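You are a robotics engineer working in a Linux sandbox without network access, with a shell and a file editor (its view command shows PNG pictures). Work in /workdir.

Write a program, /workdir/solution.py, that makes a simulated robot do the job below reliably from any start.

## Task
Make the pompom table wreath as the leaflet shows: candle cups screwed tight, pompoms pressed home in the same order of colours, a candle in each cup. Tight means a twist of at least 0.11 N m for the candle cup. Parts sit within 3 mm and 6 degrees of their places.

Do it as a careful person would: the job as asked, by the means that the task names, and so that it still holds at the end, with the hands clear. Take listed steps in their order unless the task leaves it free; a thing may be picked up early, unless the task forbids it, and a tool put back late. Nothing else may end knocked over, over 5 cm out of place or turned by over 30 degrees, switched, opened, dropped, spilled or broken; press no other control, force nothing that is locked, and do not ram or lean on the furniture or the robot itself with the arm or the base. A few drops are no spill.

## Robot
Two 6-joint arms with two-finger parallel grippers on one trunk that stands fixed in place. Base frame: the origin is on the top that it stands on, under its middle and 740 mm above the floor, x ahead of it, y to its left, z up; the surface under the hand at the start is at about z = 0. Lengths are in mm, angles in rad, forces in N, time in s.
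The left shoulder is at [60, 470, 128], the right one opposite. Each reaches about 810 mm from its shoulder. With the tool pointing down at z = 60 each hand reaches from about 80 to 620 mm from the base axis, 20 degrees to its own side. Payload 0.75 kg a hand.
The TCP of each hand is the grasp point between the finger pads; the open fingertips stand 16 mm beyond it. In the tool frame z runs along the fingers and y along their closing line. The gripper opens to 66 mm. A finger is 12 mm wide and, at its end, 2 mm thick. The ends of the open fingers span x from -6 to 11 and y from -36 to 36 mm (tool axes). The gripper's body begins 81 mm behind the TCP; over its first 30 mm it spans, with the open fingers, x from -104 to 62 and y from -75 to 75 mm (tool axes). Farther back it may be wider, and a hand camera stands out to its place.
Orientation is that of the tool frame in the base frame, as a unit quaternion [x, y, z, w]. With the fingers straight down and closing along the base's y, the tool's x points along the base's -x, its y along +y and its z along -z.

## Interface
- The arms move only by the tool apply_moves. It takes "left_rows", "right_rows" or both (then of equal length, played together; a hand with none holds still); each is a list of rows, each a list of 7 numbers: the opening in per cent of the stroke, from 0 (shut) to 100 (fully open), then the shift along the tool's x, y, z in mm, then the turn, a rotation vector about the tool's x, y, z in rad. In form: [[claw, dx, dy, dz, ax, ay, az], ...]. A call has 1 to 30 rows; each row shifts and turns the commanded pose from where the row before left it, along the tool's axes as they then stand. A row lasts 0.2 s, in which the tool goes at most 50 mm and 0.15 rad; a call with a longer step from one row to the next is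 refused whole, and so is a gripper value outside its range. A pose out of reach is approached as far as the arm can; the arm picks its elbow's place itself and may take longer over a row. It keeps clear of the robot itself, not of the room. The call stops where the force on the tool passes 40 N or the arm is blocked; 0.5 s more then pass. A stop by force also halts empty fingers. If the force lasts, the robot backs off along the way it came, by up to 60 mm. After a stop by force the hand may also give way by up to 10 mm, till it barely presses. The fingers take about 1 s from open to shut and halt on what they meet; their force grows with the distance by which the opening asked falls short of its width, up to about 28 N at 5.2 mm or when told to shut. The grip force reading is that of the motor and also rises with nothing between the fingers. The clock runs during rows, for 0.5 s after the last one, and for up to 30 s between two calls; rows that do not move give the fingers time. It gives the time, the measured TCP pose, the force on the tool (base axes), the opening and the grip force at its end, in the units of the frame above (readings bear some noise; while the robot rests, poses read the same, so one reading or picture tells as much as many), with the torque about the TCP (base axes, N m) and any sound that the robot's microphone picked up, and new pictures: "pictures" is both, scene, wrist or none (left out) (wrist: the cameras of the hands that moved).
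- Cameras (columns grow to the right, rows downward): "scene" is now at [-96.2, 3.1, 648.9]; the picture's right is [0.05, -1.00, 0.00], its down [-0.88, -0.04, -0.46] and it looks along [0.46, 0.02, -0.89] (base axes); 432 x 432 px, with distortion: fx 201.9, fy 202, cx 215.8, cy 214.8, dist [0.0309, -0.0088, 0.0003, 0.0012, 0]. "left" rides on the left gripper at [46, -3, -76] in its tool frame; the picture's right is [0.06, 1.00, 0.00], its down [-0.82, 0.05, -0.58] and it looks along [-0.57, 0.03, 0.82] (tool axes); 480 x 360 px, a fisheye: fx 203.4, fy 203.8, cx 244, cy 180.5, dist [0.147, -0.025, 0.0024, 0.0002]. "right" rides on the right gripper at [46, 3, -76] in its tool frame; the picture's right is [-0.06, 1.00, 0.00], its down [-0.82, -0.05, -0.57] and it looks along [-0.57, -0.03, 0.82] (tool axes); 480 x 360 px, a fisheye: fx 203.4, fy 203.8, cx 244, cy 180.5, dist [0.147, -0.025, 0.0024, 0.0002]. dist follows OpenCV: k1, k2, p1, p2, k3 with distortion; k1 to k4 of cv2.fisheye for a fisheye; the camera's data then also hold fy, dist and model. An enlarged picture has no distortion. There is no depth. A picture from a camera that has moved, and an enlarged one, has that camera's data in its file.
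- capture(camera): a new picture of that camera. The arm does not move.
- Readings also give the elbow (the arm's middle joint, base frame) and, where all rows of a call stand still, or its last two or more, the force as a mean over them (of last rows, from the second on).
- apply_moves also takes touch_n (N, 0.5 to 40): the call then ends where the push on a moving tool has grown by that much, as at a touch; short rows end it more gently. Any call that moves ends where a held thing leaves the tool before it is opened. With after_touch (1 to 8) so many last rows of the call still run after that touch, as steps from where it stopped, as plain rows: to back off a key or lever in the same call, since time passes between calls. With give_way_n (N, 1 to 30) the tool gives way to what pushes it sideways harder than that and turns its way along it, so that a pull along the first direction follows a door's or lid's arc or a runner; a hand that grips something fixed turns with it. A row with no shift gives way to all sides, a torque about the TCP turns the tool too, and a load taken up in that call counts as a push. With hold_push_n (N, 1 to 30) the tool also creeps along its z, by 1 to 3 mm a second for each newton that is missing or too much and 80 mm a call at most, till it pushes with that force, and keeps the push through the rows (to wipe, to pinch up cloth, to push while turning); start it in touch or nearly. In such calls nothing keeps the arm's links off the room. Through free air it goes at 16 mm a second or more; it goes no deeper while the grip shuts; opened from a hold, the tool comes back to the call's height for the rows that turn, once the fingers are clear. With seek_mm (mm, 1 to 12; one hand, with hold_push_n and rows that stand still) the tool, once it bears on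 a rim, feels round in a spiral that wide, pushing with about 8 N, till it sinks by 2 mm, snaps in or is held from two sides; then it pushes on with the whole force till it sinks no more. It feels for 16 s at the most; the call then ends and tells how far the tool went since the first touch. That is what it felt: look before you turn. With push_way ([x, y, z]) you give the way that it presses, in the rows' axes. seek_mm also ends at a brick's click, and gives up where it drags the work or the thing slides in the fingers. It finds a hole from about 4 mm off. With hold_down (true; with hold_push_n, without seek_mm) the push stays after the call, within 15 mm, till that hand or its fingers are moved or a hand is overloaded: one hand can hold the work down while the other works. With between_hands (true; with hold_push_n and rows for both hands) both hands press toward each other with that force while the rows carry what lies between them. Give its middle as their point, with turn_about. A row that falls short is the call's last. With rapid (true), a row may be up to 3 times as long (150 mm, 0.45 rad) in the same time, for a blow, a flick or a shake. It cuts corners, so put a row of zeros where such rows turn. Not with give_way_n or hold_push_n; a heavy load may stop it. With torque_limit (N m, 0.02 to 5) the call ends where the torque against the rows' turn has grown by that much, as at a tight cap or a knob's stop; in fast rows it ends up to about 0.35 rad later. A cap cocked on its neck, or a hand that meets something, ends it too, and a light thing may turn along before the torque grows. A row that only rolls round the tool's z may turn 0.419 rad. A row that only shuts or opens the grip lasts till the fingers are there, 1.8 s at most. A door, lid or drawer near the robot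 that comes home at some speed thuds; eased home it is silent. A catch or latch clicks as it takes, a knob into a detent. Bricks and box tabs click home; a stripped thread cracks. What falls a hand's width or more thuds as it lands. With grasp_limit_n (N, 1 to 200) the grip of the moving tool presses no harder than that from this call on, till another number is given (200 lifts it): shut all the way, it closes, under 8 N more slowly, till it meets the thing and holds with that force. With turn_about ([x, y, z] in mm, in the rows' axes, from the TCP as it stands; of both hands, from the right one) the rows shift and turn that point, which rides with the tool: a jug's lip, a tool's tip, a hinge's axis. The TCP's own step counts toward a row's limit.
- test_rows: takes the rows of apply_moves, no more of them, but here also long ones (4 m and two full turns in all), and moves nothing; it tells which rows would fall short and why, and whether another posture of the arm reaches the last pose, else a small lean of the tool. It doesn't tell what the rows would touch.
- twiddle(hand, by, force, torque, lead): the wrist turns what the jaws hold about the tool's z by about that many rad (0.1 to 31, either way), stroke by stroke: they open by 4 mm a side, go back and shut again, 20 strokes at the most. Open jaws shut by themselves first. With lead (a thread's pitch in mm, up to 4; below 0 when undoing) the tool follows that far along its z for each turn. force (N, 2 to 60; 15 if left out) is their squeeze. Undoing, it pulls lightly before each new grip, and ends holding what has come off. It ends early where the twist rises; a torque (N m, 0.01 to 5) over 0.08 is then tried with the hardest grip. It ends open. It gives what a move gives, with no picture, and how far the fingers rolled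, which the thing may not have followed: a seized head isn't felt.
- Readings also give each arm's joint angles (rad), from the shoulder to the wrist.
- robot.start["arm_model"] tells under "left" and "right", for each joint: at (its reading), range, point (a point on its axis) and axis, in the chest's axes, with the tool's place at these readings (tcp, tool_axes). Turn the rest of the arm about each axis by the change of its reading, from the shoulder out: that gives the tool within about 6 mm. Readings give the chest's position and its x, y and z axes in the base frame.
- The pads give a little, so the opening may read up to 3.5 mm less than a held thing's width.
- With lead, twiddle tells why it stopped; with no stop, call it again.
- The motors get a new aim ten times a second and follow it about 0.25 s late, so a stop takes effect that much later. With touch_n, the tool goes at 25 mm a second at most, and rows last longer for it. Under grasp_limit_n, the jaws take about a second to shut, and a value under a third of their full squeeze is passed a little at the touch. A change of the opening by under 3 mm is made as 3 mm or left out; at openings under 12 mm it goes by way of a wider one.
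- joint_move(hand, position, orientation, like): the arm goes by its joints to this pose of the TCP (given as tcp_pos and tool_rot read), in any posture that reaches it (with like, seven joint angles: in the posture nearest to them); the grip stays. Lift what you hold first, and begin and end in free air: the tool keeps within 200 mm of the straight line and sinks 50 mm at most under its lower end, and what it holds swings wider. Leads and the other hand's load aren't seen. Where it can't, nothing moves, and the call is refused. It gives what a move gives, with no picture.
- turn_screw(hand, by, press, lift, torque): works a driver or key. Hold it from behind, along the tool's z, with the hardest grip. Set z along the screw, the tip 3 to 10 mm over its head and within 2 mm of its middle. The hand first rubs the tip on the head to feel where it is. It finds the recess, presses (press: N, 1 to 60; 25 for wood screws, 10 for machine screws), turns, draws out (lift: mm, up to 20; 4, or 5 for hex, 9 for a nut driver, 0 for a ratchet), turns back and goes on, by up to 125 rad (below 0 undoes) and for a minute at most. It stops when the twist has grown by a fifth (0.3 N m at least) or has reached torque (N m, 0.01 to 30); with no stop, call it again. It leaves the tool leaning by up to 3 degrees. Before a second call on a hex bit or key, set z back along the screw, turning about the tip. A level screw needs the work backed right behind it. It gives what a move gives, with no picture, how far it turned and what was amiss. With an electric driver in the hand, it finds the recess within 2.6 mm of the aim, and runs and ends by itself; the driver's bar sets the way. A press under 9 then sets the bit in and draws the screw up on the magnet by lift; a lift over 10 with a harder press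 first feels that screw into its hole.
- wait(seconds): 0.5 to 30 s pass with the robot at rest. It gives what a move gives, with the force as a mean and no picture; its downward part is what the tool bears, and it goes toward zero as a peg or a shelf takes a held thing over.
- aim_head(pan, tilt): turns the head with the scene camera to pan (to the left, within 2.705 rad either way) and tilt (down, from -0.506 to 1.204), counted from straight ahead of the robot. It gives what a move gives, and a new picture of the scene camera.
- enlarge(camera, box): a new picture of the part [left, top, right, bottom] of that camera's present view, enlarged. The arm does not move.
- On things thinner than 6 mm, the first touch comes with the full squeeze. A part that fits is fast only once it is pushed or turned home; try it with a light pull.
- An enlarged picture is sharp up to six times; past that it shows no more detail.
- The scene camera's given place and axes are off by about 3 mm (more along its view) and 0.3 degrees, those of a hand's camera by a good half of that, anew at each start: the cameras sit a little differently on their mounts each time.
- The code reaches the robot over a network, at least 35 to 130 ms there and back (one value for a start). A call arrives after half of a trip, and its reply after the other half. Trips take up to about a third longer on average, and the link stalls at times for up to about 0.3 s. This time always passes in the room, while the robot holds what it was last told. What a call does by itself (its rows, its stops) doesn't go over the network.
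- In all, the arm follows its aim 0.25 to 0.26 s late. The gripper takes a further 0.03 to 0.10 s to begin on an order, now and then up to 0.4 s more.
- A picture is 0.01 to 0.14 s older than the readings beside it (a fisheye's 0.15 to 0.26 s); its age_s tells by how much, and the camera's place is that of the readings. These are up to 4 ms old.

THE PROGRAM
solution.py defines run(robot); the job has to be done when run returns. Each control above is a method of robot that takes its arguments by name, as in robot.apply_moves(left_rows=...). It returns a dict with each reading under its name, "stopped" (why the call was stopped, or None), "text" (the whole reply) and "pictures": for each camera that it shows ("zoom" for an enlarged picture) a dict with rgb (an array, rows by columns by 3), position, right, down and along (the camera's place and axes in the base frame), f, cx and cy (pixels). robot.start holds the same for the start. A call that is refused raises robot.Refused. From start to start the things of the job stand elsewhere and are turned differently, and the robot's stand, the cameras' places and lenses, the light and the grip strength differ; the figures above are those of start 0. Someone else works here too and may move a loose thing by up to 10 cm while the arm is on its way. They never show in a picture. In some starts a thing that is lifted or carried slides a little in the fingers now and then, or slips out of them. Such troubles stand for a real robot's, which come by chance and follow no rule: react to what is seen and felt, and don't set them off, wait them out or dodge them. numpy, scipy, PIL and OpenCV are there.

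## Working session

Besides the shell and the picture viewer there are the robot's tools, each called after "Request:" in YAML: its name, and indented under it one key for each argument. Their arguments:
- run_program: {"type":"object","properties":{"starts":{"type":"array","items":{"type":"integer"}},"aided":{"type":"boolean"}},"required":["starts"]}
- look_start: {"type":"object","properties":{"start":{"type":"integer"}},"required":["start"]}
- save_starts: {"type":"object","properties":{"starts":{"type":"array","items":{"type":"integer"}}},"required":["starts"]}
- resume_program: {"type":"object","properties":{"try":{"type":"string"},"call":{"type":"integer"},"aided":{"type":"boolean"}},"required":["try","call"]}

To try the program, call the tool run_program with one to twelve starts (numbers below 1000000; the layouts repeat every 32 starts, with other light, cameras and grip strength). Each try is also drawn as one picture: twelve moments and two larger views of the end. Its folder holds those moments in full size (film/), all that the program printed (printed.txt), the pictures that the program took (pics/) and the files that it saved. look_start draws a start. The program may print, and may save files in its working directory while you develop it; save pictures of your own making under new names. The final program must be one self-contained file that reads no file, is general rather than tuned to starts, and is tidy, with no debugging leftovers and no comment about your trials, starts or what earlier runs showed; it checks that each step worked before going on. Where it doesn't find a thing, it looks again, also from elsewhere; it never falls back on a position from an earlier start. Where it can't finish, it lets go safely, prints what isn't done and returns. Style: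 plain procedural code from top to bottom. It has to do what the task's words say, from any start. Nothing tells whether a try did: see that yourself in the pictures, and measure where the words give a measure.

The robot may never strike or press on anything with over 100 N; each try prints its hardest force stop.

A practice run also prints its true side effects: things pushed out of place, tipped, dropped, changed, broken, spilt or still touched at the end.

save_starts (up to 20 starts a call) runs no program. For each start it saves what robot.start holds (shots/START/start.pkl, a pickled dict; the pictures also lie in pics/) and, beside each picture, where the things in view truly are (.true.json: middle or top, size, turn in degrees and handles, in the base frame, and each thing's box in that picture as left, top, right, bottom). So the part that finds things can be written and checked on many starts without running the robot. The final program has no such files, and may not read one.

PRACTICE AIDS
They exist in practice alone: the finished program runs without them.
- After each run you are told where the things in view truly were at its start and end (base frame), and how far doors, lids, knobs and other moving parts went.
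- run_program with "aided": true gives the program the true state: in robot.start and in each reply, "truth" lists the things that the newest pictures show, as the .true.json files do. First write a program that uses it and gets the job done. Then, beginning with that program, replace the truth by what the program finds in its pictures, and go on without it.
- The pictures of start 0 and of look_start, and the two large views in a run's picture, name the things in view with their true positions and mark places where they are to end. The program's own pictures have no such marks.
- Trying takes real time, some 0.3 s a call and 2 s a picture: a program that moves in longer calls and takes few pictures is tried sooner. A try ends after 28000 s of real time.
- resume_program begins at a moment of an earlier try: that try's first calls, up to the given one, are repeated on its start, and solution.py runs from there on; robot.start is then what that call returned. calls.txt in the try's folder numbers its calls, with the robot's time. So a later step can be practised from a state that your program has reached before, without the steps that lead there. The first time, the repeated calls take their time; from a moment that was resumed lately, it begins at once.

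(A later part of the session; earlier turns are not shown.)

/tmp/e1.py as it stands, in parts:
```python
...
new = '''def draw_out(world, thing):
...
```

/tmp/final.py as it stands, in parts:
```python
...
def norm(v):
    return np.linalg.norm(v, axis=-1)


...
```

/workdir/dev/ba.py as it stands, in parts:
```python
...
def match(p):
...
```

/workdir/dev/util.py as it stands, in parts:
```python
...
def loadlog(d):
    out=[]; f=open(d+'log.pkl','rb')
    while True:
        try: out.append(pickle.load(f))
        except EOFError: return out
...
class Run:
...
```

View /workdir/runs/028_start1029/film.png

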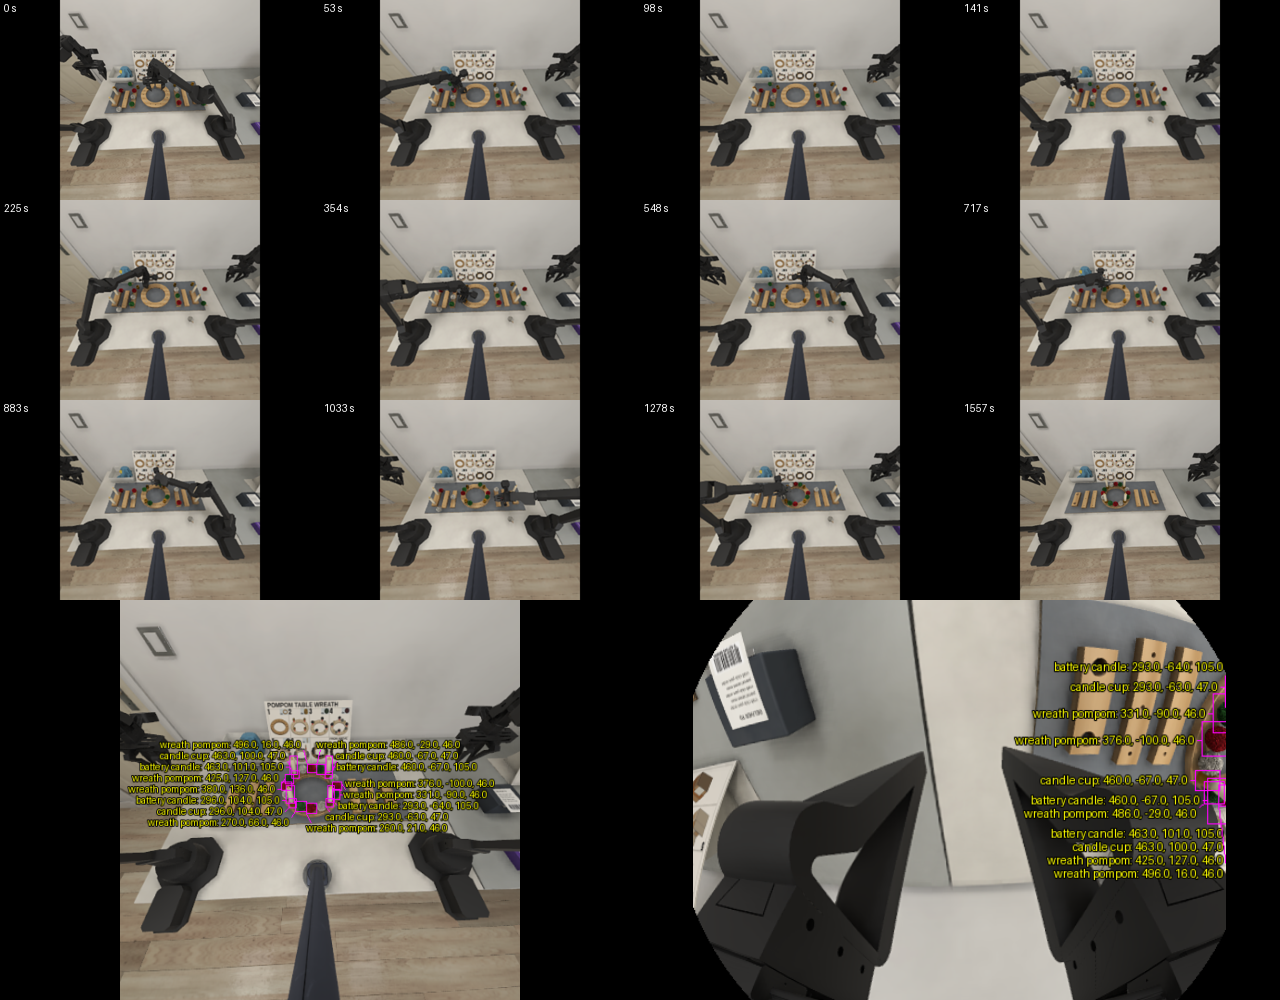

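```bash
cd /workdir && grep -v "s apply_moves$\|s enlarge$\|s capture$\|s wait$" runs/028_start1029/calls.txt | head -20; ls runs/028_start1029/pics | grep png | head -120 | tr '\n' ' '; echo; sed -n 50,135p runs/028_start1029/calls.txt | tr '\n' ';'; echo; cat runs/028_start1029/pics/001*.json 2>/dev/null | head -5; sed -n 1,157p src/f_find.py
```

```text
1 0.8 s joint_move
3 5.7 s joint_move
000_left.png 000_right.png 000_scene.png 006_scene.png 007_zoom.png 008_zoom.png 009_zoom.png 010_zoom.png 011_zoom.png 012_zoom.png 013_zoom.png 014_zoom.png 015_zoom.png 016_zoom.png 017_zoom.png 018_zoom.png 019_zoom.png 020_zoom.png 021_zoom.png 025_right.png 029_right.png 032_right.png 036_right.png 039_right.png 044_left.png 048_left.png 052_left.png 056_left.png 059_left.png 065_right.png 066_zoom.png 070_right.png 071_zoom.png 086_zoom.png 088_zoom.png 089_zoom.png 090_zoom.png 091_zoom.png 092_zoom.png 093_zoom.png 094_zoom.png 095_zoom.png 096_zoom.png 097_zoom.png 098_zoom.png 099_zoom.png 1003_zoom.png 1006_left.png 100_zoom.png 101_zoom.png 1021_right.png 1029_zoom.png 102_zoom.png 1033_right.png 103_zoom.png 1046_right.png 1053_zoom.png 1056_right.png 105_zoom.png 1068_zoom.png 1069_zoom.png 106_zoom.png 1070_zoom.png 1071_zoom.png 107_zoom.png 108_zoom.png 121_zoom.png 122_zoom.png 123_zoom.png 124_zoom.png 125_zoom.png 126_zoom.png 127_zoom.png 128_zoom.png 129_zoom.png 130_zoom.png 131_zoom.png 132_zoom.png 133_zoom.png 137_left.png 138_zoom.png 147_zoom.png 151_left.png 156_zoom.png 157_zoom.png 158_zoom.png 159_zoom.png 160_zoom.png 161_zoom.png 162_zoom.png 163_zoom.png 164_zoom.png 165_zoom.png 166_zoom.png 167_zoom.png 168_zoom.png 169_zoom.png 170_zoom.png 171_zoom.png 172_zoom.png 173_zoom.png 174_zoom.png 175_zoom.png 176_zoom.png 179_zoom.png 182_left.png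 226_left.png 230_left.png 231_zoom.png 234_left.png 235_zoom.png 246_zoom.png 249_left.png 263_zoom.png 266_left.png 308_left.png 312_right.png 313_zoom.png 323_zoom.png 326_right.png 
50 61.7 s wait;51 61.8 s capture;52 64.6 s apply_moves;53 70.5 s apply_moves;54 71.5 s wait;55 71.6 s capture;56 72.4 s enlarge;57 75.8 s apply_moves;58 76.9 s wait;59 77.0 s capture;60 77.5 s enlarge;61 80.0 s apply_moves;62 81.8 s apply_moves;63 83.4 s apply_moves;64 85.0 s apply_moves;65 86.6 s apply_moves;66 88.0 s apply_moves;67 89.8 s apply_moves;68 91.5 s apply_moves;69 93.1 s apply_moves;70 93.9 s apply_moves;71 98.1 s apply_moves;72 98.1 s enlarge;73 98.2 s enlarge;74 98.2 s enlarge;75 98.3 s enlarge;76 98.4 s enlarge;77 98.4 s enlarge;78 98.5 s enlarge;79 98.5 s enlarge;80 98.6 s enlarge;81 98.7 s enlarge;82 98.7 s enlarge;83 98.8 s enlarge;84 102.7 s enlarge;85 102.9 s enlarge;86 103.0 s enlarge;87 103.2 s enlarge;88 103.4 s enlarge;89 103.5 s enlarge;90 103.7 s enlarge;91 103.8 s enlarge;92 104.0 s enlarge;93 105.9 s apply_moves;94 110.2 s apply_moves;95 111.8 s apply_moves;96 113.3 s apply_moves;97 114.3 s apply_moves;98 115.0 s apply_moves;99 117.8 s apply_moves;100 120.5 s apply_moves;101 124.8 s apply_moves;102 124.8 s enlarge;103 124.8 s enlarge;104 124.9 s enlarge;105 125.0 s enlarge;106 125.0 s enlarge;107 125.1 s enlarge;108 125.2 s enlarge;109 125.2 s enlarge;110 125.3 s enlarge;111 125.3 s enlarge;112 125.4 s enlarge;113 125.5 s enlarge;114 129.4 s enlarge;115 132.7 s apply_moves;116 133.8 s wait;117 133.8 s capture;118 134.5 s enlarge;119 136.5 s apply_moves;120 138.1 s apply_moves;121 139.7 s apply_moves;122 140.6 s apply_moves;123 142.2 s apply_moves;124 143.5 s apply_moves;125 147.5 s apply_moves;126 147.6 s enlarge;127 149.7 s apply_moves;128 150.7 s wait;129 150.8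 s capture;130 151.8 s apply_moves;131 154.7 s apply_moves;132 158.1 s apply_moves;133 158.2 s enlarge;134 158.2 s enlarge;135 158.3 s enlarge;
# ---------------------------------------------------------------------------------------------------------------------
# Keeping track of where everything is. world.things are the loose parts, world.placed those that are on the ring.

NEAR_PATCHES = [(x, y, 0) for x in (-95, 105) for y in range(-500, 501, 200)]
FAR_PATCHES = ([(-295, y, 0) for y in range(-400, 401, 200)]
               + [(300, -310, 0), (300, -510, 0), (-420, 200, 0), (-420, -200, 0)])
# The places on the board over which a hand looks for missing parts, mirrored for the right hand.
SWEEP_SPOTS = [(70, 400), (-90, 440), (-200, 280), (-40, 240), (120, 200), (-20, 40), (-290, 120), (40, 540),
               (280, 340), (280, 520)]
# Hand poses from which each arm learns its errors: x, y, z, heading, tilt and lean, mirrored for the right hand.
LEARNING_POSES = [(-30, 110, 210, -0.6, 0, 0), (0, 90, 160, -2.2, -0.1, 0), (-40, 90, 150, -1.0, 0.45, 0),
                  (-10, 110, 150, 0.7, 0.1, -0.3), (-20, 220, 200, 0, -0.15, 0)]


def calibrate(world, arm):
    side = SIDE[arm.hand]
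    for x, y, z, heading, tilt, lean in LEARNING_POSES:
        frame, tcp = tool_frame(side * heading, tilt, side * lean), on_board(world, [x, side * y, z])
        while not joints_for(arm, frame, tcp)[2] > STRAIGHT_ELBOW + 0.5:
            tcp = tcp + 5 * unit((shoulder_of(arm.hand) - tcp) * [1, 1, 0])
        travel(world, arm, frame, tcp)
        look(world, arm)
    dbg("calib", arm.hand, np.degrees(arm.error[:6]), arm.error[6:9], arm.error[12:15])
    park(world, arm)


def nearest(things, thing, within):
    """The nearest of the things that is of the same kind and within a distance, if any."""
    gaps = [norm(other.centre - thing.centre) if other.kind == thing.kind else np.inf for other in things]
    return things[int(np.argmin(gaps))] if min(gaps, default=np.inf) < within else None


def forget(world, thing):
    world.things = [other for other in world.things if other is not thing]


def note_thing(world, view, thing):
    """List a thing seen in a view as a loose part, unless it is a placed one or a clearer one lies there."""
    if all((thing.kind, place) in world.done for place in STEPS[thing.kind]):
        return
    seats = [seat_of(world, kind, place) for kind, place in world.placed]
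    rivals = [other for other in world.things if norm(other.centre - thing.centre) < 25]
    if (any(thing_gap(seat, thing.centre) < 6 for seat in seats)
            or any(other.clarity > thing.clarity for other in rivals)):
        return
    vote_on_axis(world, view, thing)
    for other in rivals:
        forget(world, other)
    world.things.append(thing)


def missing(world, kind):
    return len(STEPS[kind]) - sum(thing.kind == kind for thing in all_things(world))


def zoom_patch(world, patch):
    corners = [[x, y, z] for x in (-120, 120) for y in (-120, 120) for z in (10, 50)]
    return on_board(world, patch), zoom_scene(world, on_board(world, np.add(patch, corners)))


def gather(world, patches):
    """List the loose parts anew from scene views; gives the kinds and places of all that may show the ring."""
    world.things, marks = [], []
    for hole in STAND_HOLES:
        candle = make_thing("candle", on_board(world, hole * [1, 1, 0] + (BOARD_TOP + 50) * UP))
        wood = on_board(world, [-40, hole[1], STAND_TOP])
        view = min(patches, key=lambda patch: norm(patch[0] - wood))[1]
        if shows_candle(view, candle, wood):
            candle.clarity = 3.0
            world.things.append(candle)
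    for middle, view in patches:
        for thing in find_things(world, view, middle, (108, 108)):
            marks.append((thing.kind, thing.centre))
            note_thing(world, view, thing)
        marks += [("hole", hole) for hole in at_height(view, find_holes(view, middle, (110, 110)), RING_TOP)]
    return marks


def follow_ring(world, marks):
    """Match the ring's holes and parts with the marks seen; tells whether it has been moved."""
    filled = {place: kind for kind, place in world.placed if kind != "candle"}
    kinds = [filled.get(place, "hole" if place in HOLES else "stud") for place in range(16)]
    marks = [(kind, complex(*place[:2])) for kind, place in marks if norm(place[:2] - world.ring[:2]) < 270]
    seen, model = np.array([place for _, place in marks], complex), PLACES[:, 0] + 1j * PLACES[:, 1]
    alike = np.reshape([[kind == other for other in kinds] for kind, _ in marks], (-1, 16))
    i, j = np.nonzero(alike)
    spans, lengths = seen[i] - seen[i][:, None], model[j] - model[j][:, None]
    a, b = np.nonzero(np.triu((np.abs(lengths) > 120) & (np.abs(np.abs(spans) - np.abs(lengths)) < 5)))
    turns = np.angle(spans[a, b] / lengths[a, b] / np.exp(1j * world.ring[2]))
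    best = (3.5, None)
    for first, second, change in zip(a, b, turns):
        rotor = np.exp(1j * (world.ring[2] + change))
        middle = (seen[i[first]] + seen[i[second]] - rotor * (model[j[first]] + model[j[second]])) / 2
        fits = alike * np.clip(1 - (np.abs(seen[:, None] - middle - rotor * model) / 8) ** 2, 0, 1)
        score = fits.max(0).sum() - 1.5 * abs(change)
        if score > best[0]:
            best = (score, np.array([middle.real, middle.imag, world.ring[2] + change]))
    ring_touched(world)
    dbg("ring match", best[0], best[1], world.ring)
    if best[1] is None or norm(on_ring(best[1], PLACES) - on_ring(world.ring, PLACES)).max() < 7:
        return False
    world.ring, world.ring_spread = best[1], np.diag([4.0, 4.0, 0.03]) ** 2
    return True


def survey(world):
    """With both arms out of the way, find the ring and all loose parts anew."""
    for arm in world.arms.values():
        park(world, arm)
    patches = [zoom_patch(world, patch) for patch in NEAR_PATCHES]
    if follow_ring(world, gather(world, patches)):
        follow_ring(world, gather(world, patches))
    for patch in FAR_PATCHES:
        if any(missing(world, kind) > 0 for kind in ("cup",) + COLOURS):
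            patches.append(zoom_patch(world, patch))
            for thing in find_things(world, patches[-1][1], patches[-1][0], (108, 108)):
                note_thing(world, patches[-1][1], thing)
    for middle, view in patches:
        if missing(world, "candle") > 0:
            for thing in find_things(world, view, middle, (108, 108), ["candle"]):
                note_thing(world, view, thing)
    dbg("survey", [missing(world, kind) for kind in STEPS], *[describe(world, thing) for thing in world.things])
    keep("things", world)


def take_turn(world, hand):
    """The arm that is to work, with the other one out of its way."""
    for arm in world.arms.values():
        if arm.hand != hand:
            park(world, arm)
    return world.arms[hand]


def look_from_above(world, arm, point):
    """A view of a point from about a hand's length above it, or None where the arm can't get there."""
    frames = tool_frame(np.arange(0, 6.2, 0.39)[:, None], [-0.2, 0.1, 0.4, 0.7]).reshape(-1, 3, 3)
    tcps = point - 165 * frames[:, :, 2]
    costs = pose_costs(world, arm, frames, tcps, 4 + 4 * frames[:, 2, 2], STROKE + 30, 0, all_things(world))
    if not np.isfinite(costs.min()):
        return None
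    arm.claw = 100.0
    travel(world, arm, frames[costs.argmin()], tcps[costs.argmin()])
    return look(world, arm)


def sweep(world, kind):
    """Search with the hand cameras for parts that the scene camera doesn't show."""
    known = [thing.centre[1] for thing in all_things(world) if thing.kind == kind]
    for hand in sorted(SIDE, key=lambda hand: sum(y * SIDE[hand] > 0 for y in known)):
        for x, y in SWEEP_SPOTS:
            point = on_board(world, [x, y * SIDE[hand], 30])
            if missing(world, kind) > 0 and on_table(world, point):
                view = look_from_above(world, take_turn(world, hand), point)
                for thing in find_things(world, view, point, (140, 140), [kind]) if view else []:
                    note_thing(world, view, thing)
```

```bash
cd /workdir && python - <<'EOF'
import sys; sys.path.insert(0,'dev')
from util import *
R=Run('029_start1029')
for n in list(range(62,71))+list(range(92,101)):
    e=R.by[n]; d=e[3]
    if 'right_tcp_pos' in d: print(n,e[1],len(e[2].get('right_rows',[])),d['clock'],d['right_tcp_pos'],np.round(d['right_joint angles'],2),d['right_force'],d['right_gripper_width'],d['stopped'])
EOF
ls runs/029_start1029/film; python - <<'EOF'
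from PIL import Image, ImageDraw
names = "070_right 086_zoom 121_zoom 122_zoom 133_zoom".split()
W,H=480,400
im=Image.new('RGB',(W*3,H*2))
for i,n in enumerate(names):
    p=Image.open(f'/workdir/runs/028_start1029/pics/{n}.png').convert('RGB'); p.thumbnail((W,H))
    ImageDraw.Draw(p).text((4,4),n,fill='yellow')
    im.paste(p,(i%3*W,i//3*H))
import glob
f=sorted(glob.glob('/workdir/runs/028_start1029/film/*'))[2]
p=Image.open(f).convert('RGB'); p.thumbnail((W,H)); im.paste(p,(2*W,H))
im.save('/workdir/v/m.png')
EOF
```

```text
62 apply_moves 6 81.6 [359.9, -412.8, 41.1] [-0.1  -0.04  0.    2.39  0.7   0.74  1.53] [0.2, 0.5, 1.3] 57.1 None
63 apply_moves 5 83.2 [358.6, -413.2, 38.2] [-0.1  -0.04  0.    2.4   0.71  0.72  1.53] [0.3, 0.6, 2.3] 57.1 None
64 apply_moves 1 84.9 [359.0, -414.0, 38.3] [-0.1  -0.04  0.    2.4   0.71  0.72  1.53] [-1.4, 0.6, 3.5] 41.2 None
65 apply_moves 5 86.4 [357.0, -412.2, 67.6] [-0.1  -0.12  0.    2.37  0.65  0.82  1.62] [0.3, 0.0, -2.0] 41.2 None
66 apply_moves 4 87.8 [356.8, -411.8, 103.2] [-0.1  -0.2   0.    2.31  0.59  0.94  1.72] [0.5, 0.1, -1.8] 41.2 None
67 apply_moves 4 89.5 [354.8, -409.2, 148.5] [-0.1  -0.27  0.    2.22  0.54  1.09  1.81] [0.8, -0.1, -2.1] 41.2 None
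68 apply_moves 4 91.2 [350.9, -408.6, 194.2] [-0.1  -0.33  0.    2.1   0.5   1.24  1.89] [0.6, -0.8, -2.0] 41.2 None
69 apply_moves 4 93.0 [348.8, -408.2, 240.5] [-0.11 -0.35  0.    1.97  0.49  1.38  1.96] [0.4, 0.6, -1.7] 41.2 None
70 apply_moves 1 93.7 [349.1, -408.2, 241.0] [-0.11 -0.35  0.    1.97  0.49  1.38  1.96] [0.4, -1.0, -2.0] 41.2 None
93 apply_moves 4 105.2 [327.9, -519.2, 294.5] [-0.25 -0.24  0.    1.61  0.09  1.81 -0.19] [-2.6, 0.6, -2.6] 41.2 None
94 apply_moves 17 109.5 [131.4, -274.0, 79.3] [ 2.04 -0.11  0.    2.61 -0.91  1.3   2.26] [-0.2, 1.0, 2.0] 41.2 None
95 apply_moves 5 111.0 [132.6, -274.2, 31.5] [ 2.04  0.11  0.    2.64 -0.99  1.17  2.49] [0.6, 0.6, 1.1] 41.2 None
96 apply_moves 5 112.6 [133.3, -274.8, 24.9] [ 2.05  0.16  0.    2.65 -1.02  1.16  2.56] [1.2, 1.5, 8.6] 40.6 None
97 apply_moves 1 113.5 [133.4, -278.2, 24.0] [ 2.06  0.16  0.    2.66 -1.    1.16  2.56] [-3.0, -5.2, 13.8] 52.8 None
98 apply_moves 5 115.1 [132.8, -281.6, 82.4] [ 2.06 -0.13  0.    2.63 -0.9   1.32  2.29] [1.2, 0.5, -2.5] 54.5 None
99 apply_moves 4 117.8 [132.4, -282.5, 125.2] [ 2.06 -0.3   0.    2.58 -0.87  1.45  2.11] [-0.6, -0.4, -2.3] 54.5 None
100 apply_moves 16 121.8 [326.5, -516.9, 249.1] [-0.24 -0.27  0.    1.79  0.09  1.66 -0.19] [-1.9, 0.3, -2.7] 54.5 None
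00_0s.png
01_21s.png
02_53s.png
03_76s.png
04_98s.png
05_124s.png
06_167s.png
07_209s.png
08_263s.png
09_326s.png
10_428s.png
11_508s.png
```

View /workdir/v/m.png

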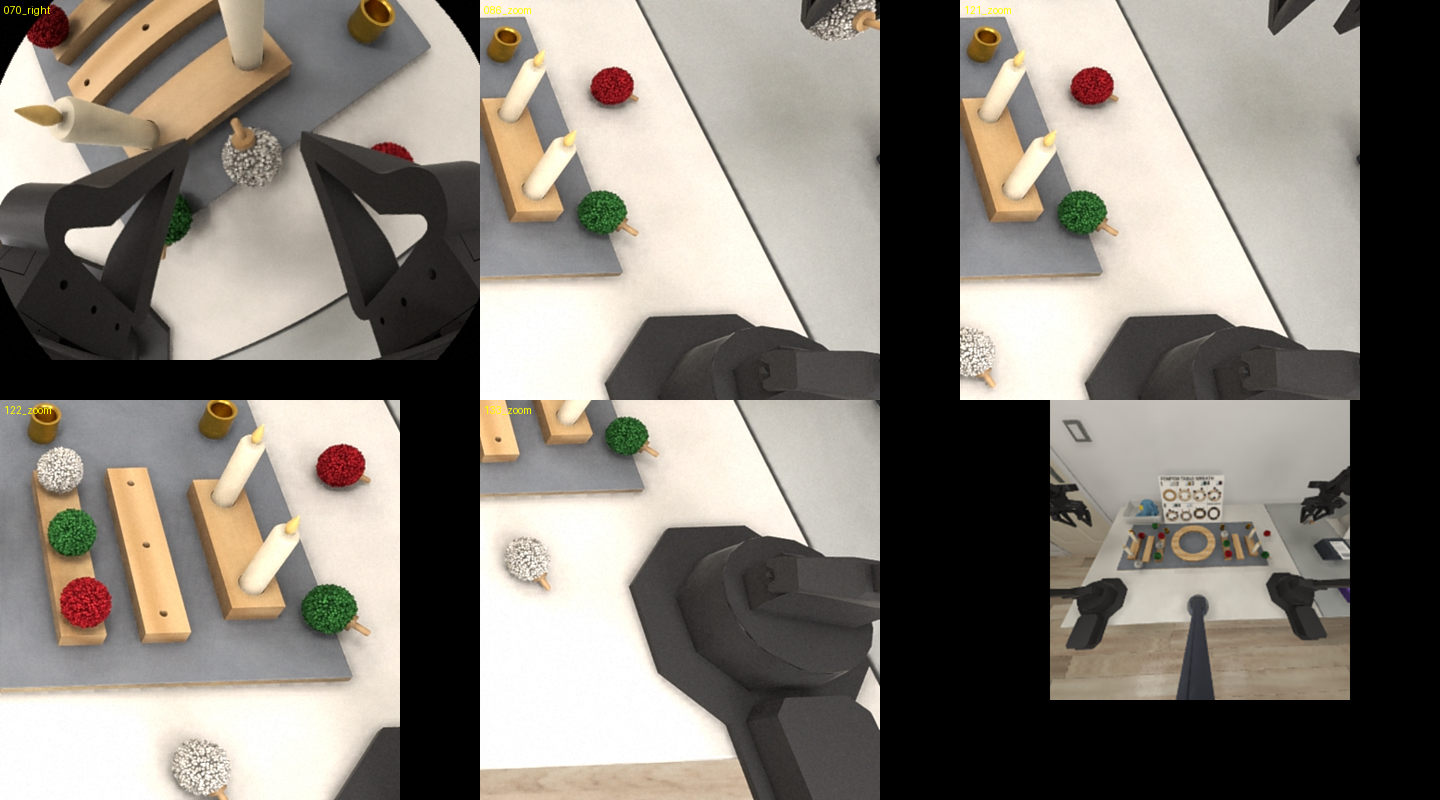

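```bash
cd /workdir && python - <<'EOF'
import sys,glob,re; sys.path.insert(0,'dev')
from util import *
rows=[]
for d in sorted(glob.glob('runs/0[12][0-9]_*/')):
    if int(d[5:8])<20 or not glob.glob(d+'log.pkl'): continue
    log=loadlog(d); by={e[0]:e for e in log}
    L=open(d+'dbg.txt').read().splitlines()
    for i,l in enumerate(L):
        m=re.match(r'\[(\d+)\] (REST|grip) (.*)',l)
        if not m: continue
        n=int(m[1])
        if m[2]=='REST':
            ways=[float(x.split()[2]) for x in L[i+1:i+5] if ' way ' in x]
            k=n+len(ways)+3
        else: k=n; ways=[]
        if k not in by or by[k][1]!='apply_moves': continue
        h='left' if 'left_rows' in by[k][2] else 'right'
        q=by[k][3][h+'_joint angles']
        fz=max(np.linalg.norm(by[j][3][h+'_force']) for j in (k,k+1,k+2) if j in by and h+'_force' in by[j][3])
        rows.append((m[2],d[5:-1],n,q,fz,ways,m[3][:50]))
for t in ('REST','grip'):
    w=[r[3][0] for r in rows if r[0]==t]; print(t,len(w),np.round(np.percentile(w,[0,25,50,75,90,95,100]),2))
for r in rows:
    if r[3][0]>1.62 or r[5] or (r[4]>14 and r[0]=='REST'): print(r[0],r[1],r[2],np.round(np.delete(r[3],2),2),round(r[4],1),r[5],r[6])
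EOF
grep -h " way " runs/02[0-9]_*/dbg.txt | wc -l; grep -l "no way" runs/02[0-9]_*/printed.txt runs/02[0-9]_*/dbg.txt
```

```text
76
runs/024_start1014/printed.txt
runs/024_start1016/printed.txt
runs/028_start1029/printed.txt
runs/028_start1031/printed.txt
runs/029_start1029/printed.txt
runs/021_start34/dbg.txt
runs/021_start53/dbg.txt
runs/021_start63/dbg.txt
runs/022_start71/dbg.txt
runs/029_start1029/dbg.txtTraceback (most recent call last):
  File "<stdin>", line 13, in <module>
ValueError: could not convert string to float: 'the'
```

```bash
cd /workdir && cat > dev/waist.py <<'EOF'
import sys,glob,re; sys.path.insert(0,'dev')
from util import *
rows=[]
for d in sorted(glob.glob('runs/0[12][0-9]_*/')):
    if int(d[5:8])<20 or not glob.glob(d+'log.pkl'): continue
    log=loadlog(d); by={e[0]:e for e in log}
    L=open(d+'dbg.txt').read().splitlines()
    for i,l in enumerate(L):
        m=re.match(r'\[(\d+)\] (REST|grip) (.*)',l)
        if not m: continue
        n=int(m[1])
        if m[2]=='REST':
            ways=[float(x.split()[2]) for x in L[i+1:i+5] if '] way ' in x]
            k=n+len(ways)+3
        else: k=n; ways=[]
        if k not in by or by[k][1]!='apply_moves' or 'refused' in by[k][3]: continue
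        h='left' if 'left_rows' in by[k][2] else 'right'
        q=by[k][3][h+'_joint angles']
        fz=max(np.linalg.norm(by[j][3][h+'_force']) for j in (k,k+1,k+2) if j in by and h+'_force' in by[j][3])
        rows.append((m[2],d[5:-1],n,q,fz,ways,m[3][:50]))
for t in ('REST','grip'):
    w=[r[3][0] for r in rows if r[0]==t]; print(t,len(w),np.round(np.percentile(w,[0,25,50,75,90,95,100]),2))
for r in rows:
    if r[3][0]>1.7 or r[5] or (r[4]>14 and r[0]=='REST'): print(r[0],r[1],r[2],np.round(np.delete(r[3],2),2),round(r[4],1),r[5],r[6])
EOF
python dev/waist.py | cut -c1-170 | head -70; for f in runs/021_start34 runs/021_start53 runs/021_start63 runs/022_start71; do grep -B5 "no way" $f/dbg.txt | cut -c1-140 | head -14; done
```

```text
REST 118 [0.5  1.12 1.34 1.64 1.8  1.89 2.06]
grip 518 [-0.62  0.33  0.58  1.05  1.34  1.45  2.02]
REST 021_start111 129 [ 2.02  0.2   2.55 -0.93  1.13  2.71] 19.5 [-25.505, -24.535] 10.361 cup(-259.5,177.0,16.1 T90/175 c0.0)
grip 021_start111 147 [ 1.82 -0.06  2.6  -0.76  0.87 -0.75] 3.9 [] 31.1 False 56.0 [-0.72, -0.48, -0.65]
REST 021_start111 149 [ 1.96  0.26  2.42 -0.8   1.25  2.76] 7.5 [] 1.045 cup(-259.5,177.0,15.7 c0.0)
REST 021_start111 192 [ 1.29 -0.14  2.5   0.04  0.77  0.6 ] 14.5 [] 0.404 cup(-259.5,177.0,15.7 c0.0)
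REST 021_start111 438 [ 0.75 -0.17  2.72  1.07  0.74 -2.17] 5.8 [-21.065, -21.066] 1.649 gre(-259.5,177.0,22.0 T68/72 c0.0)
REST 021_start111 642 [ 1.75 -0.01  2.53 -1.    0.76  2.09] 8.9 [] 0.982 red(-260.9,-273.0,22.0 T68/-104 c0.0)
REST 021_start111 833 [ 1.72 -0.19  2.66 -0.83  0.74  1.91] 6.1 [] 1.428 sil(-261.1,-323.0,22.0 T68/-141 c0.0)
REST 021_start33 608 [ 1.36 -0.21  2.56 -0.21  0.68 -0.36] 18.2 [] 0.429 sil(-251.1,231.7,22.0 T68/106 c0.0)
REST 021_start34 702 [ 0.99 -0.23  2.62  0.58  0.7  -1.58] 15.4 [] 1.346 red(-262.4,-273.8,22.0 T68/-72 c0.0)
REST 021_start36 532 [ 1.66 -0.2   2.68 -0.74  0.72  1.93] 4.3 [-12.432] 1.429 red(-256.4,-269.1,22.0 T68/-141 c0.0)
REST 021_start36 610 [1.08 0.07 2.28 0.28 1.12 0.35] 18.5 [] 0.6 sil(-256.3,230.9,22.0 T68/106 c0.0)
REST 021_start38 728 [ 1.74 -0.14  2.62 -0.86  0.75  2.11] 3.0 [-11.095] 1.505 sil(-261.6,-265.4,22.0 T68/-141 c0.0)
REST 021_start39 466 [ 1.42 -0.04  2.38 -0.09  0.96 -0.51] 14.8 [] 0.6 red(-264.2,-272.1,22.0 T68/-106 c0.0)
REST 021_start39 512 [ 1.75 -0.23  2.68 -0.72  0.74 -1.28] 19.9 [-19.493, -19.492] 0.687 red(-264.0,227.9,22.0 T68/106 c0.0)
REST 021_start39 591 [ 1.37 -0.1   2.44 -0.03  0.88 -0.49] 10.2 [-8.681] 0.601 sil(-264.0,227.9,22.0 T68/106 c0.0)
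grip 021_start42 319 [ 2.02  0.12  2.37 -0.91  0.97 -0.97] 2.7 [] 39.0 True 32.0 [0.77, -0.48, 0.33]
REST 021_start42 733 [ 1.08 -0.2   2.57  0.29  0.75  1.84] 9.2 [-9.265] 1.383 sil(-261.3,234.6,22.0 T68/72 c0.0)
REST 021_start44 246 [ 1.36  0.42  1.75  0.05  0.7  -0.26] 3.2 [-14.223, -14.223] 0.626 cup(-231.2,-70.3,15.7 c0.0)
REST 021_start44 606 [ 1.89  0.02  2.59 -0.92  0.96 -0.82] 4.7 [-12.399] 1.307 red(-256.3,179.6,22.0 T68/141 c0.0)
REST 021_start44 746 [ 1.87 -0.04  2.61 -0.94  0.91  2.4 ] 2.9 [] 1.635 sil(-256.1,-320.4,22.0 T68/-141 c0.0)
REST 021_start53 1219 [ 1.72 -0.18  2.68 -0.85  0.69 -1.33] 3.3 [] 0.162 sil(-256.8,225.6,22.0 T68/106 c0.0)
REST 021_start53 1291 [ 0.5   0.08  2.7   1.17  1.   -2.5 ] 10.1 [-24.46, -24.462] 1.315 sil(-253.6,-274.4,22.0 T68/-106 c0.0)
REST 021_start61 135 [ 1.68  0.07  2.36 -0.81  0.76  1.99] 14.1 [] 0.839 cup(-263.1,128.6,15.7 c0.0)
REST 021_start61 648 [ 1.87 -0.07  2.64 -0.99  0.91  2.2 ] 3.2 [-14.107, -14.107] 1.647 red(-263.5,-271.4,22.0 T68/-141 c0.0)
REST 021_start61 843 [ 0.87 -0.17  2.66  0.78  0.73 -1.84] 4.2 [-12.303, -12.3] 1.413 sil(-263.5,-271.4,22.0 T68/-72 c0.0)
REST 021_start63 120 [ 1.16 -0.11  2.49  0.07  1.08  0.04] 14.8 [] 0.6 cup(-265.3,279.1,15.7 c0.0)
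REST 021_start63 341 [ 1.4  -0.06  2.46 -0.17  1.14 -0.28] 18.4 [] 0.601 gre(-265.3,279.1,22.0 T68/111 c0.0)
REST 021_start63 357 [ 0.88  0.09  2.36  0.34  1.31 -2.82] 15.4 [] 3.467 gre(-265.3,279.1,22.0 T68/-27 c0.0)
REST 021_start63 374 [ 0.87 -0.3   2.67  0.45  0.86 -0.99] 18.2 [-13.772, -12.839] 2.089 gre(-265.3,279.1,22.0 T68/77 c0.0)
REST 021_start63 528 [ 1.9  -0.18  2.7  -0.99  0.8  -1.28] 14.2 [-14.13] 0.947 gre(-260.9,-270.8,22.0 T68/-141 c0.0)
REST 021_start63 754 [ 1.99  0.2   2.52 -0.88  1.24  2.82] 8.0 [] 1.714 sil(-264.9,229.1,22.0 T68/141 c0.0)
REST 021_start63 834 [ 0.99 -0.18  2.62  0.57  0.68  1.43] 3.6 [-9.564] 1.3 sil(-260.9,-270.8,22.0 T68/-72 c0.0)
REST 021_start73 62 [ 1.83  0.05  2.55 -0.84  1.06 -0.65] 8.1 [-19.43] 1.219 gre(-253.1,231.6,22.0 T68/141 c0.0)
REST 021_start73 652 [ 1.72 -0.18  2.66 -0.83  0.68  1.84] 7.0 [-8.192] 1.458 red(-251.6,-268.4,22.0 T68/-141 c0.0)
REST 022_start117 61 [ 0.56  0.04  2.73  1.19  0.98 -2.52] 2.9 [-14.787] 1.422 gre(-264.9,228.1,22.0 T68/106 c0.0)
REST 022_start117 643 [ 0.87 -0.16  2.64  0.74  0.76  0.93] 2.7 [-13.6, -13.596] 1.804 sil(-264.9,228.1,22.0 T68/38 c0.0)
grip 022_start117 658 [ 1.74  0.13  2.35 -0.51  1.16 -0.52] 3.4 [] 40.3 True 32.0 [-0.22, 0.36, -1.0]
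REST 022_start117 748 [ 0.7  -0.1   2.73  1.11  0.83 -2.23] 3.4 [-20.53, -20.535] 1.076 sil(-265.0,-271.9,22.0 T68/-106 c0.0)
REST 022_start71 61 [ 1.32 -0.24  2.38 -0.05  1.3  -0.19] 2.4 [-20.064, -17.807, -15.65] 0.602 red(-258.0,278.6,22.0 T68/111 c0.0)
REST 022_start71 711 [ 1.25  0.5   1.57  0.39  1.   -1.31] 3.3 [-17.924, -17.924] 0.679 sil(-232.9,-21.4,22.0 T68/-101 c0.0)
REST 022_start76 304 [ 0.9  -0.3   2.68  0.34  0.81 -1.02] 6.5 [-13.164] 1.33 gre(-257.2,234.0,22.0 T68/77 c0.0)
REST 022_start76 349 [ 1.74  0.1   2.47 -0.55  1.21  2.5 ] 4.6 [-15.655] 2.371 gre(-257.2,234.0,22.0 T68/180 c0.0)
REST 022_start76 664 [ 1.79  0.03  2.54 -0.59  1.13 -0.56] 2.8 [-11.536] 1.804 red(-257.2,234.0,22.0 T68/180 c0.0)
REST 022_start76 796 [ 1.87 -0.03  2.59 -0.94  0.92  2.4 ] 7.7 [] 1.639 sil(-257.7,-316.0,22.0 T68/-141 c0.0)
REST 022_start80 62 [ 1.4  -0.32  2.64 -0.2   0.83 -0.26] 6.3 [-21.012, -14.347] 0.733 red(-258.2,275.5,22.0 T68/111 c0.0)
REST 022_start80 345 [ 1.78  0.11  2.48 -1.27  0.75  2.25] 3.1 [] 1.244 gre(-258.3,125.5,22.0 T68/101 c0.0)
REST 022_start82 154 [ 1.72 -0.19  2.63 -0.77  0.75 -1.06] 2.2 [-19.084, -19.086] 1.22 sil(-254.4,-270.2,22.0 T68/-141 c0.0)
REST 022_start85 62 [ 0.52  0.04  2.71  1.15  1.   -2.51] 2.7 [-10.628] 1.358 gre(-255.9,232.6,22.0 T68/106 c0.0)
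REST 022_start85 670 [ 1.85 -0.12  2.7  -1.    0.82 -1.  ] 3.4 [-20.747, -17.892] 1.348 sil(-255.9,232.6,22.0 T68/141 c0.0)
REST 026_start1019 121 [ 1.72 -0.2   2.67 -0.83  0.7   1.88] 12.3 [] 1.421 red(-259.7,232.4,22.0 T68/141 c0.0)
REST 026_start123 121 [ 1.76 -0.22  2.68 -0.82  0.72  1.9 ] 11.3 [] 1.42 red(-266.9,233.7,22.0 T68/141 c0.0)
REST 026_start91 125 [ 1.72 -0.21  2.68 -0.83  0.7   1.89] 14.0 [] 1.428 red(-260.6,231.7,22.0 T68/141 c0.0)
REST 027_start123 116 [ 1.75 -0.21  2.68 -0.82  0.71  1.91] 6.3 [] 1.424 red(-266.9,233.7,22.0 T68/141 c0.0)
REST 027_start155 118 [ 1.53 -0.28  2.69 -0.63  0.5   0.98] 14.6 [] 1.083 red(-257.5,227.2,22.0 T68/106 c0.0)
REST 027_start59 115 [ 1.98 -0.01  2.67 -1.09  0.96  2.37] 3.0 [-10.747, -10.121] 1.8 red(-258.6,231.7,22.0 T68/141 c0.0)
REST 027_start91 114 [ 1.29 -0.13  2.47  0.    0.81  0.41] 14.2 [] 0.6 red(-260.6,231.7,22.0 T68/106 c0.0)
REST 029_start1029 92 [ 2.06  0.16  2.66 -1.    1.16  2.56] 15.0 [-11.506, -13.091] 1.407 sil(-260.3,-275.2,22.0 T68/-141 c0.0)
[509] lifted [1.97, -2.62, 23.55]
[510] REST 1.833 gre(-262.6,-323.8,22.0 T68/-180 c0.0)
[510] way -33.011
[511] way -31.923
[512] way -31.41
[513] TROUBLE the arm finds no way to a pose
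[1192] lifted [-1.4, 0.97, 26.37]
[1193] REST 0.762 sil(-256.8,225.6,22.0 T68/106 c0.0)
[1193] way -19.095
[1194] way -19.096
[1195] way -17.985
[1196] TROUBLE the arm finds no way to a pose
[501] lifted [-0.61, -1.61, 23.74]
[502] REST 1.547 gre(-260.9,-270.8,22.0 T68/-141 c0.0)
[502] way -24.467
[503] way -24.46
[504] way -24.53
[505] TROUBLE the arm finds no way to a pose
[61] REST 0.602 red(-258.0,278.6,22.0 T68/111 c0.0)
[67] PICK left sil(-168.4,424.0,31.4 T96/-67 c1.7) 9.625 False 64.0 -0.605 0.0
[67] way -20.064
[68] way -17.807
[69] way -15.65
[70] TROUBLE the arm finds no way to a pose
```

```bash
cd /workdir && cat > solution.py <<'EOF'
import numpy as np
def run(robot):
    def show(r):
        print(r['clock'], r['right_tcp_pos'], r['right_joint angles'], r['right_force'], r['right_gripper_width'], r['stopped'])
    show(robot.start)
    show(robot.wait(seconds=0.5))
    robot.aim_head(pan=-1.2, tilt=1.1)
    robot.enlarge(camera='scene', box=[110, 110, 330, 330])
    robot.capture(camera='right')
EOF
```

```text
(no output)
```

Request:
resume_program:
  try: "028_start1029"
  call: 98

```text
start 1029: the program ran to its end; ended at 118 s after 4 calls; force stops 0; side effects: none; picture: runs/030_start1029/film.png
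truly, at the start (base frame, mm): battery candle middle [294.0, 385.0, 72.0], turned -90.0 degrees; battery candle middle [394.0, 385.0, 72.0], turned -90.0 degrees; battery candle middle [294.0, -345.0, 72.0], turned -90.0 degrees; battery candle middle [394.0, -345.0, 72.0], turned -90.0 degrees; candle cup middle [474.0, 438.0, 25.0], turned -1.0 degrees; candle cup middle [483.0, 204.0, 25.0], turned -102.0 degrees; candle cup middle [504.0, -185.0, 25.0], turned -90.0 degrees; candle cup middle [505.0, -370.0, 25.0], turned -23.0 degrees; wreath pompom middle [527.0, 281.0, 31.0], turned -173.0 degrees; wreath pompom middle [261.0, -413.0, 31.0], turned -45.0 degrees; wreath pompom middle [269.0, 225.0, 42.0], turned -90.0 degrees; wreath pompom middle [344.0, -185.0, 42.0], turned -90.0 degrees; wreath pompom middle [419.0, 225.0, 42.0], turned -90.0 degrees; wreath pompom middle [437.0, -488.0, 18.0], turned 147.0 degrees; wreath pompom middle [439.0, 354.0, 30.0], turned 169.0 degrees; wreath pompom middle [269.0, -185.0, 42.0], turned -90.0 degrees
truly, at the end (base frame, mm): battery candle middle [294.0, 385.0, 72.0], turned -90.0 degrees; battery candle middle [394.0, 385.0, 72.0], turned -90.0 degrees; battery candle middle [294.0, -345.0, 72.0], turned -90.0 degrees; battery candle middle [394.0, -345.0, 72.0], turned -90.0 degrees; candle cup middle [474.0, 438.0, 25.0], turned -1.0 degrees; candle cup middle [483.0, 204.0, 25.0], turned -102.0 degrees; candle cup middle [504.0, -185.0, 25.0], turned -90.0 degrees; candle cup middle [505.0, -370.0, 25.0], turned -23.0 degrees; wreath pompom middle [527.0, 281.0, 31.0], turned -173.0 degrees; wreath pompom middle [261.0, -413.0, 31.0], turned -45.0 degrees; wreath pompom middle [269.0, 225.0, 42.0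], turned -90.0 degrees; wreath pompom middle [344.0, -185.0, 42.0], turned -90.0 degrees; wreath pompom middle [419.0, 225.0, 42.0], turned -90.0 degrees; wreath pompom middle [437.0, -488.0, 18.0], turned 147.0 degrees; wreath pompom middle [439.0, 354.0, 30.0], turned 169.0 degrees; wreath pompom middle [269.0, -185.0, 42.0], turned -90.0 degrees
115.0 [131.8, -280.4, 24.1] [2.07, 0.155, 0.0, 2.66, -0.995, 1.162, 2.564] [-3.6, -4.4, 11.1] 53.1 None
116.1 [131.8, -280.5, 24.1] [2.07, 0.155, 0.0, 2.662, -0.995, 1.162, 2.564] [-2.8, -4.5, 9.5] 53.4 None
```

```bash
cd /workdir && cp final_v3.py solution.py; ls runs/030_start1029/pics runs/030_start1029/film | tr '\n' ' '; python - <<'EOF'
from PIL import Image
import glob
fs=sorted(glob.glob('/workdir/runs/030_start1029/pics/*.png'))[-3:]
im=Image.new('RGB',(1800,600))
for i,f in enumerate(fs):
    p=Image.open(f).convert('RGB'); s=600/max(p.size); im.paste(p.resize((int(p.width*s),int(p.height*s))),(600*i,0))
im.save('/workdir/v/m.png')
EOF
```

```text
runs/030_start1029/film: 00_0s.png 01_17s.png 02_31s.png 03_39s.png 04_53s.png 05_65s.png 06_76s.png 07_88s.png 08_98s.png 09_103s.png 10_116s.png 11_118s.png  runs/030_start1029/pics: 119_scene.json 119_scene.png 120_zoom.json 120_zoom.png 121_right.json 121_right.png 
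```

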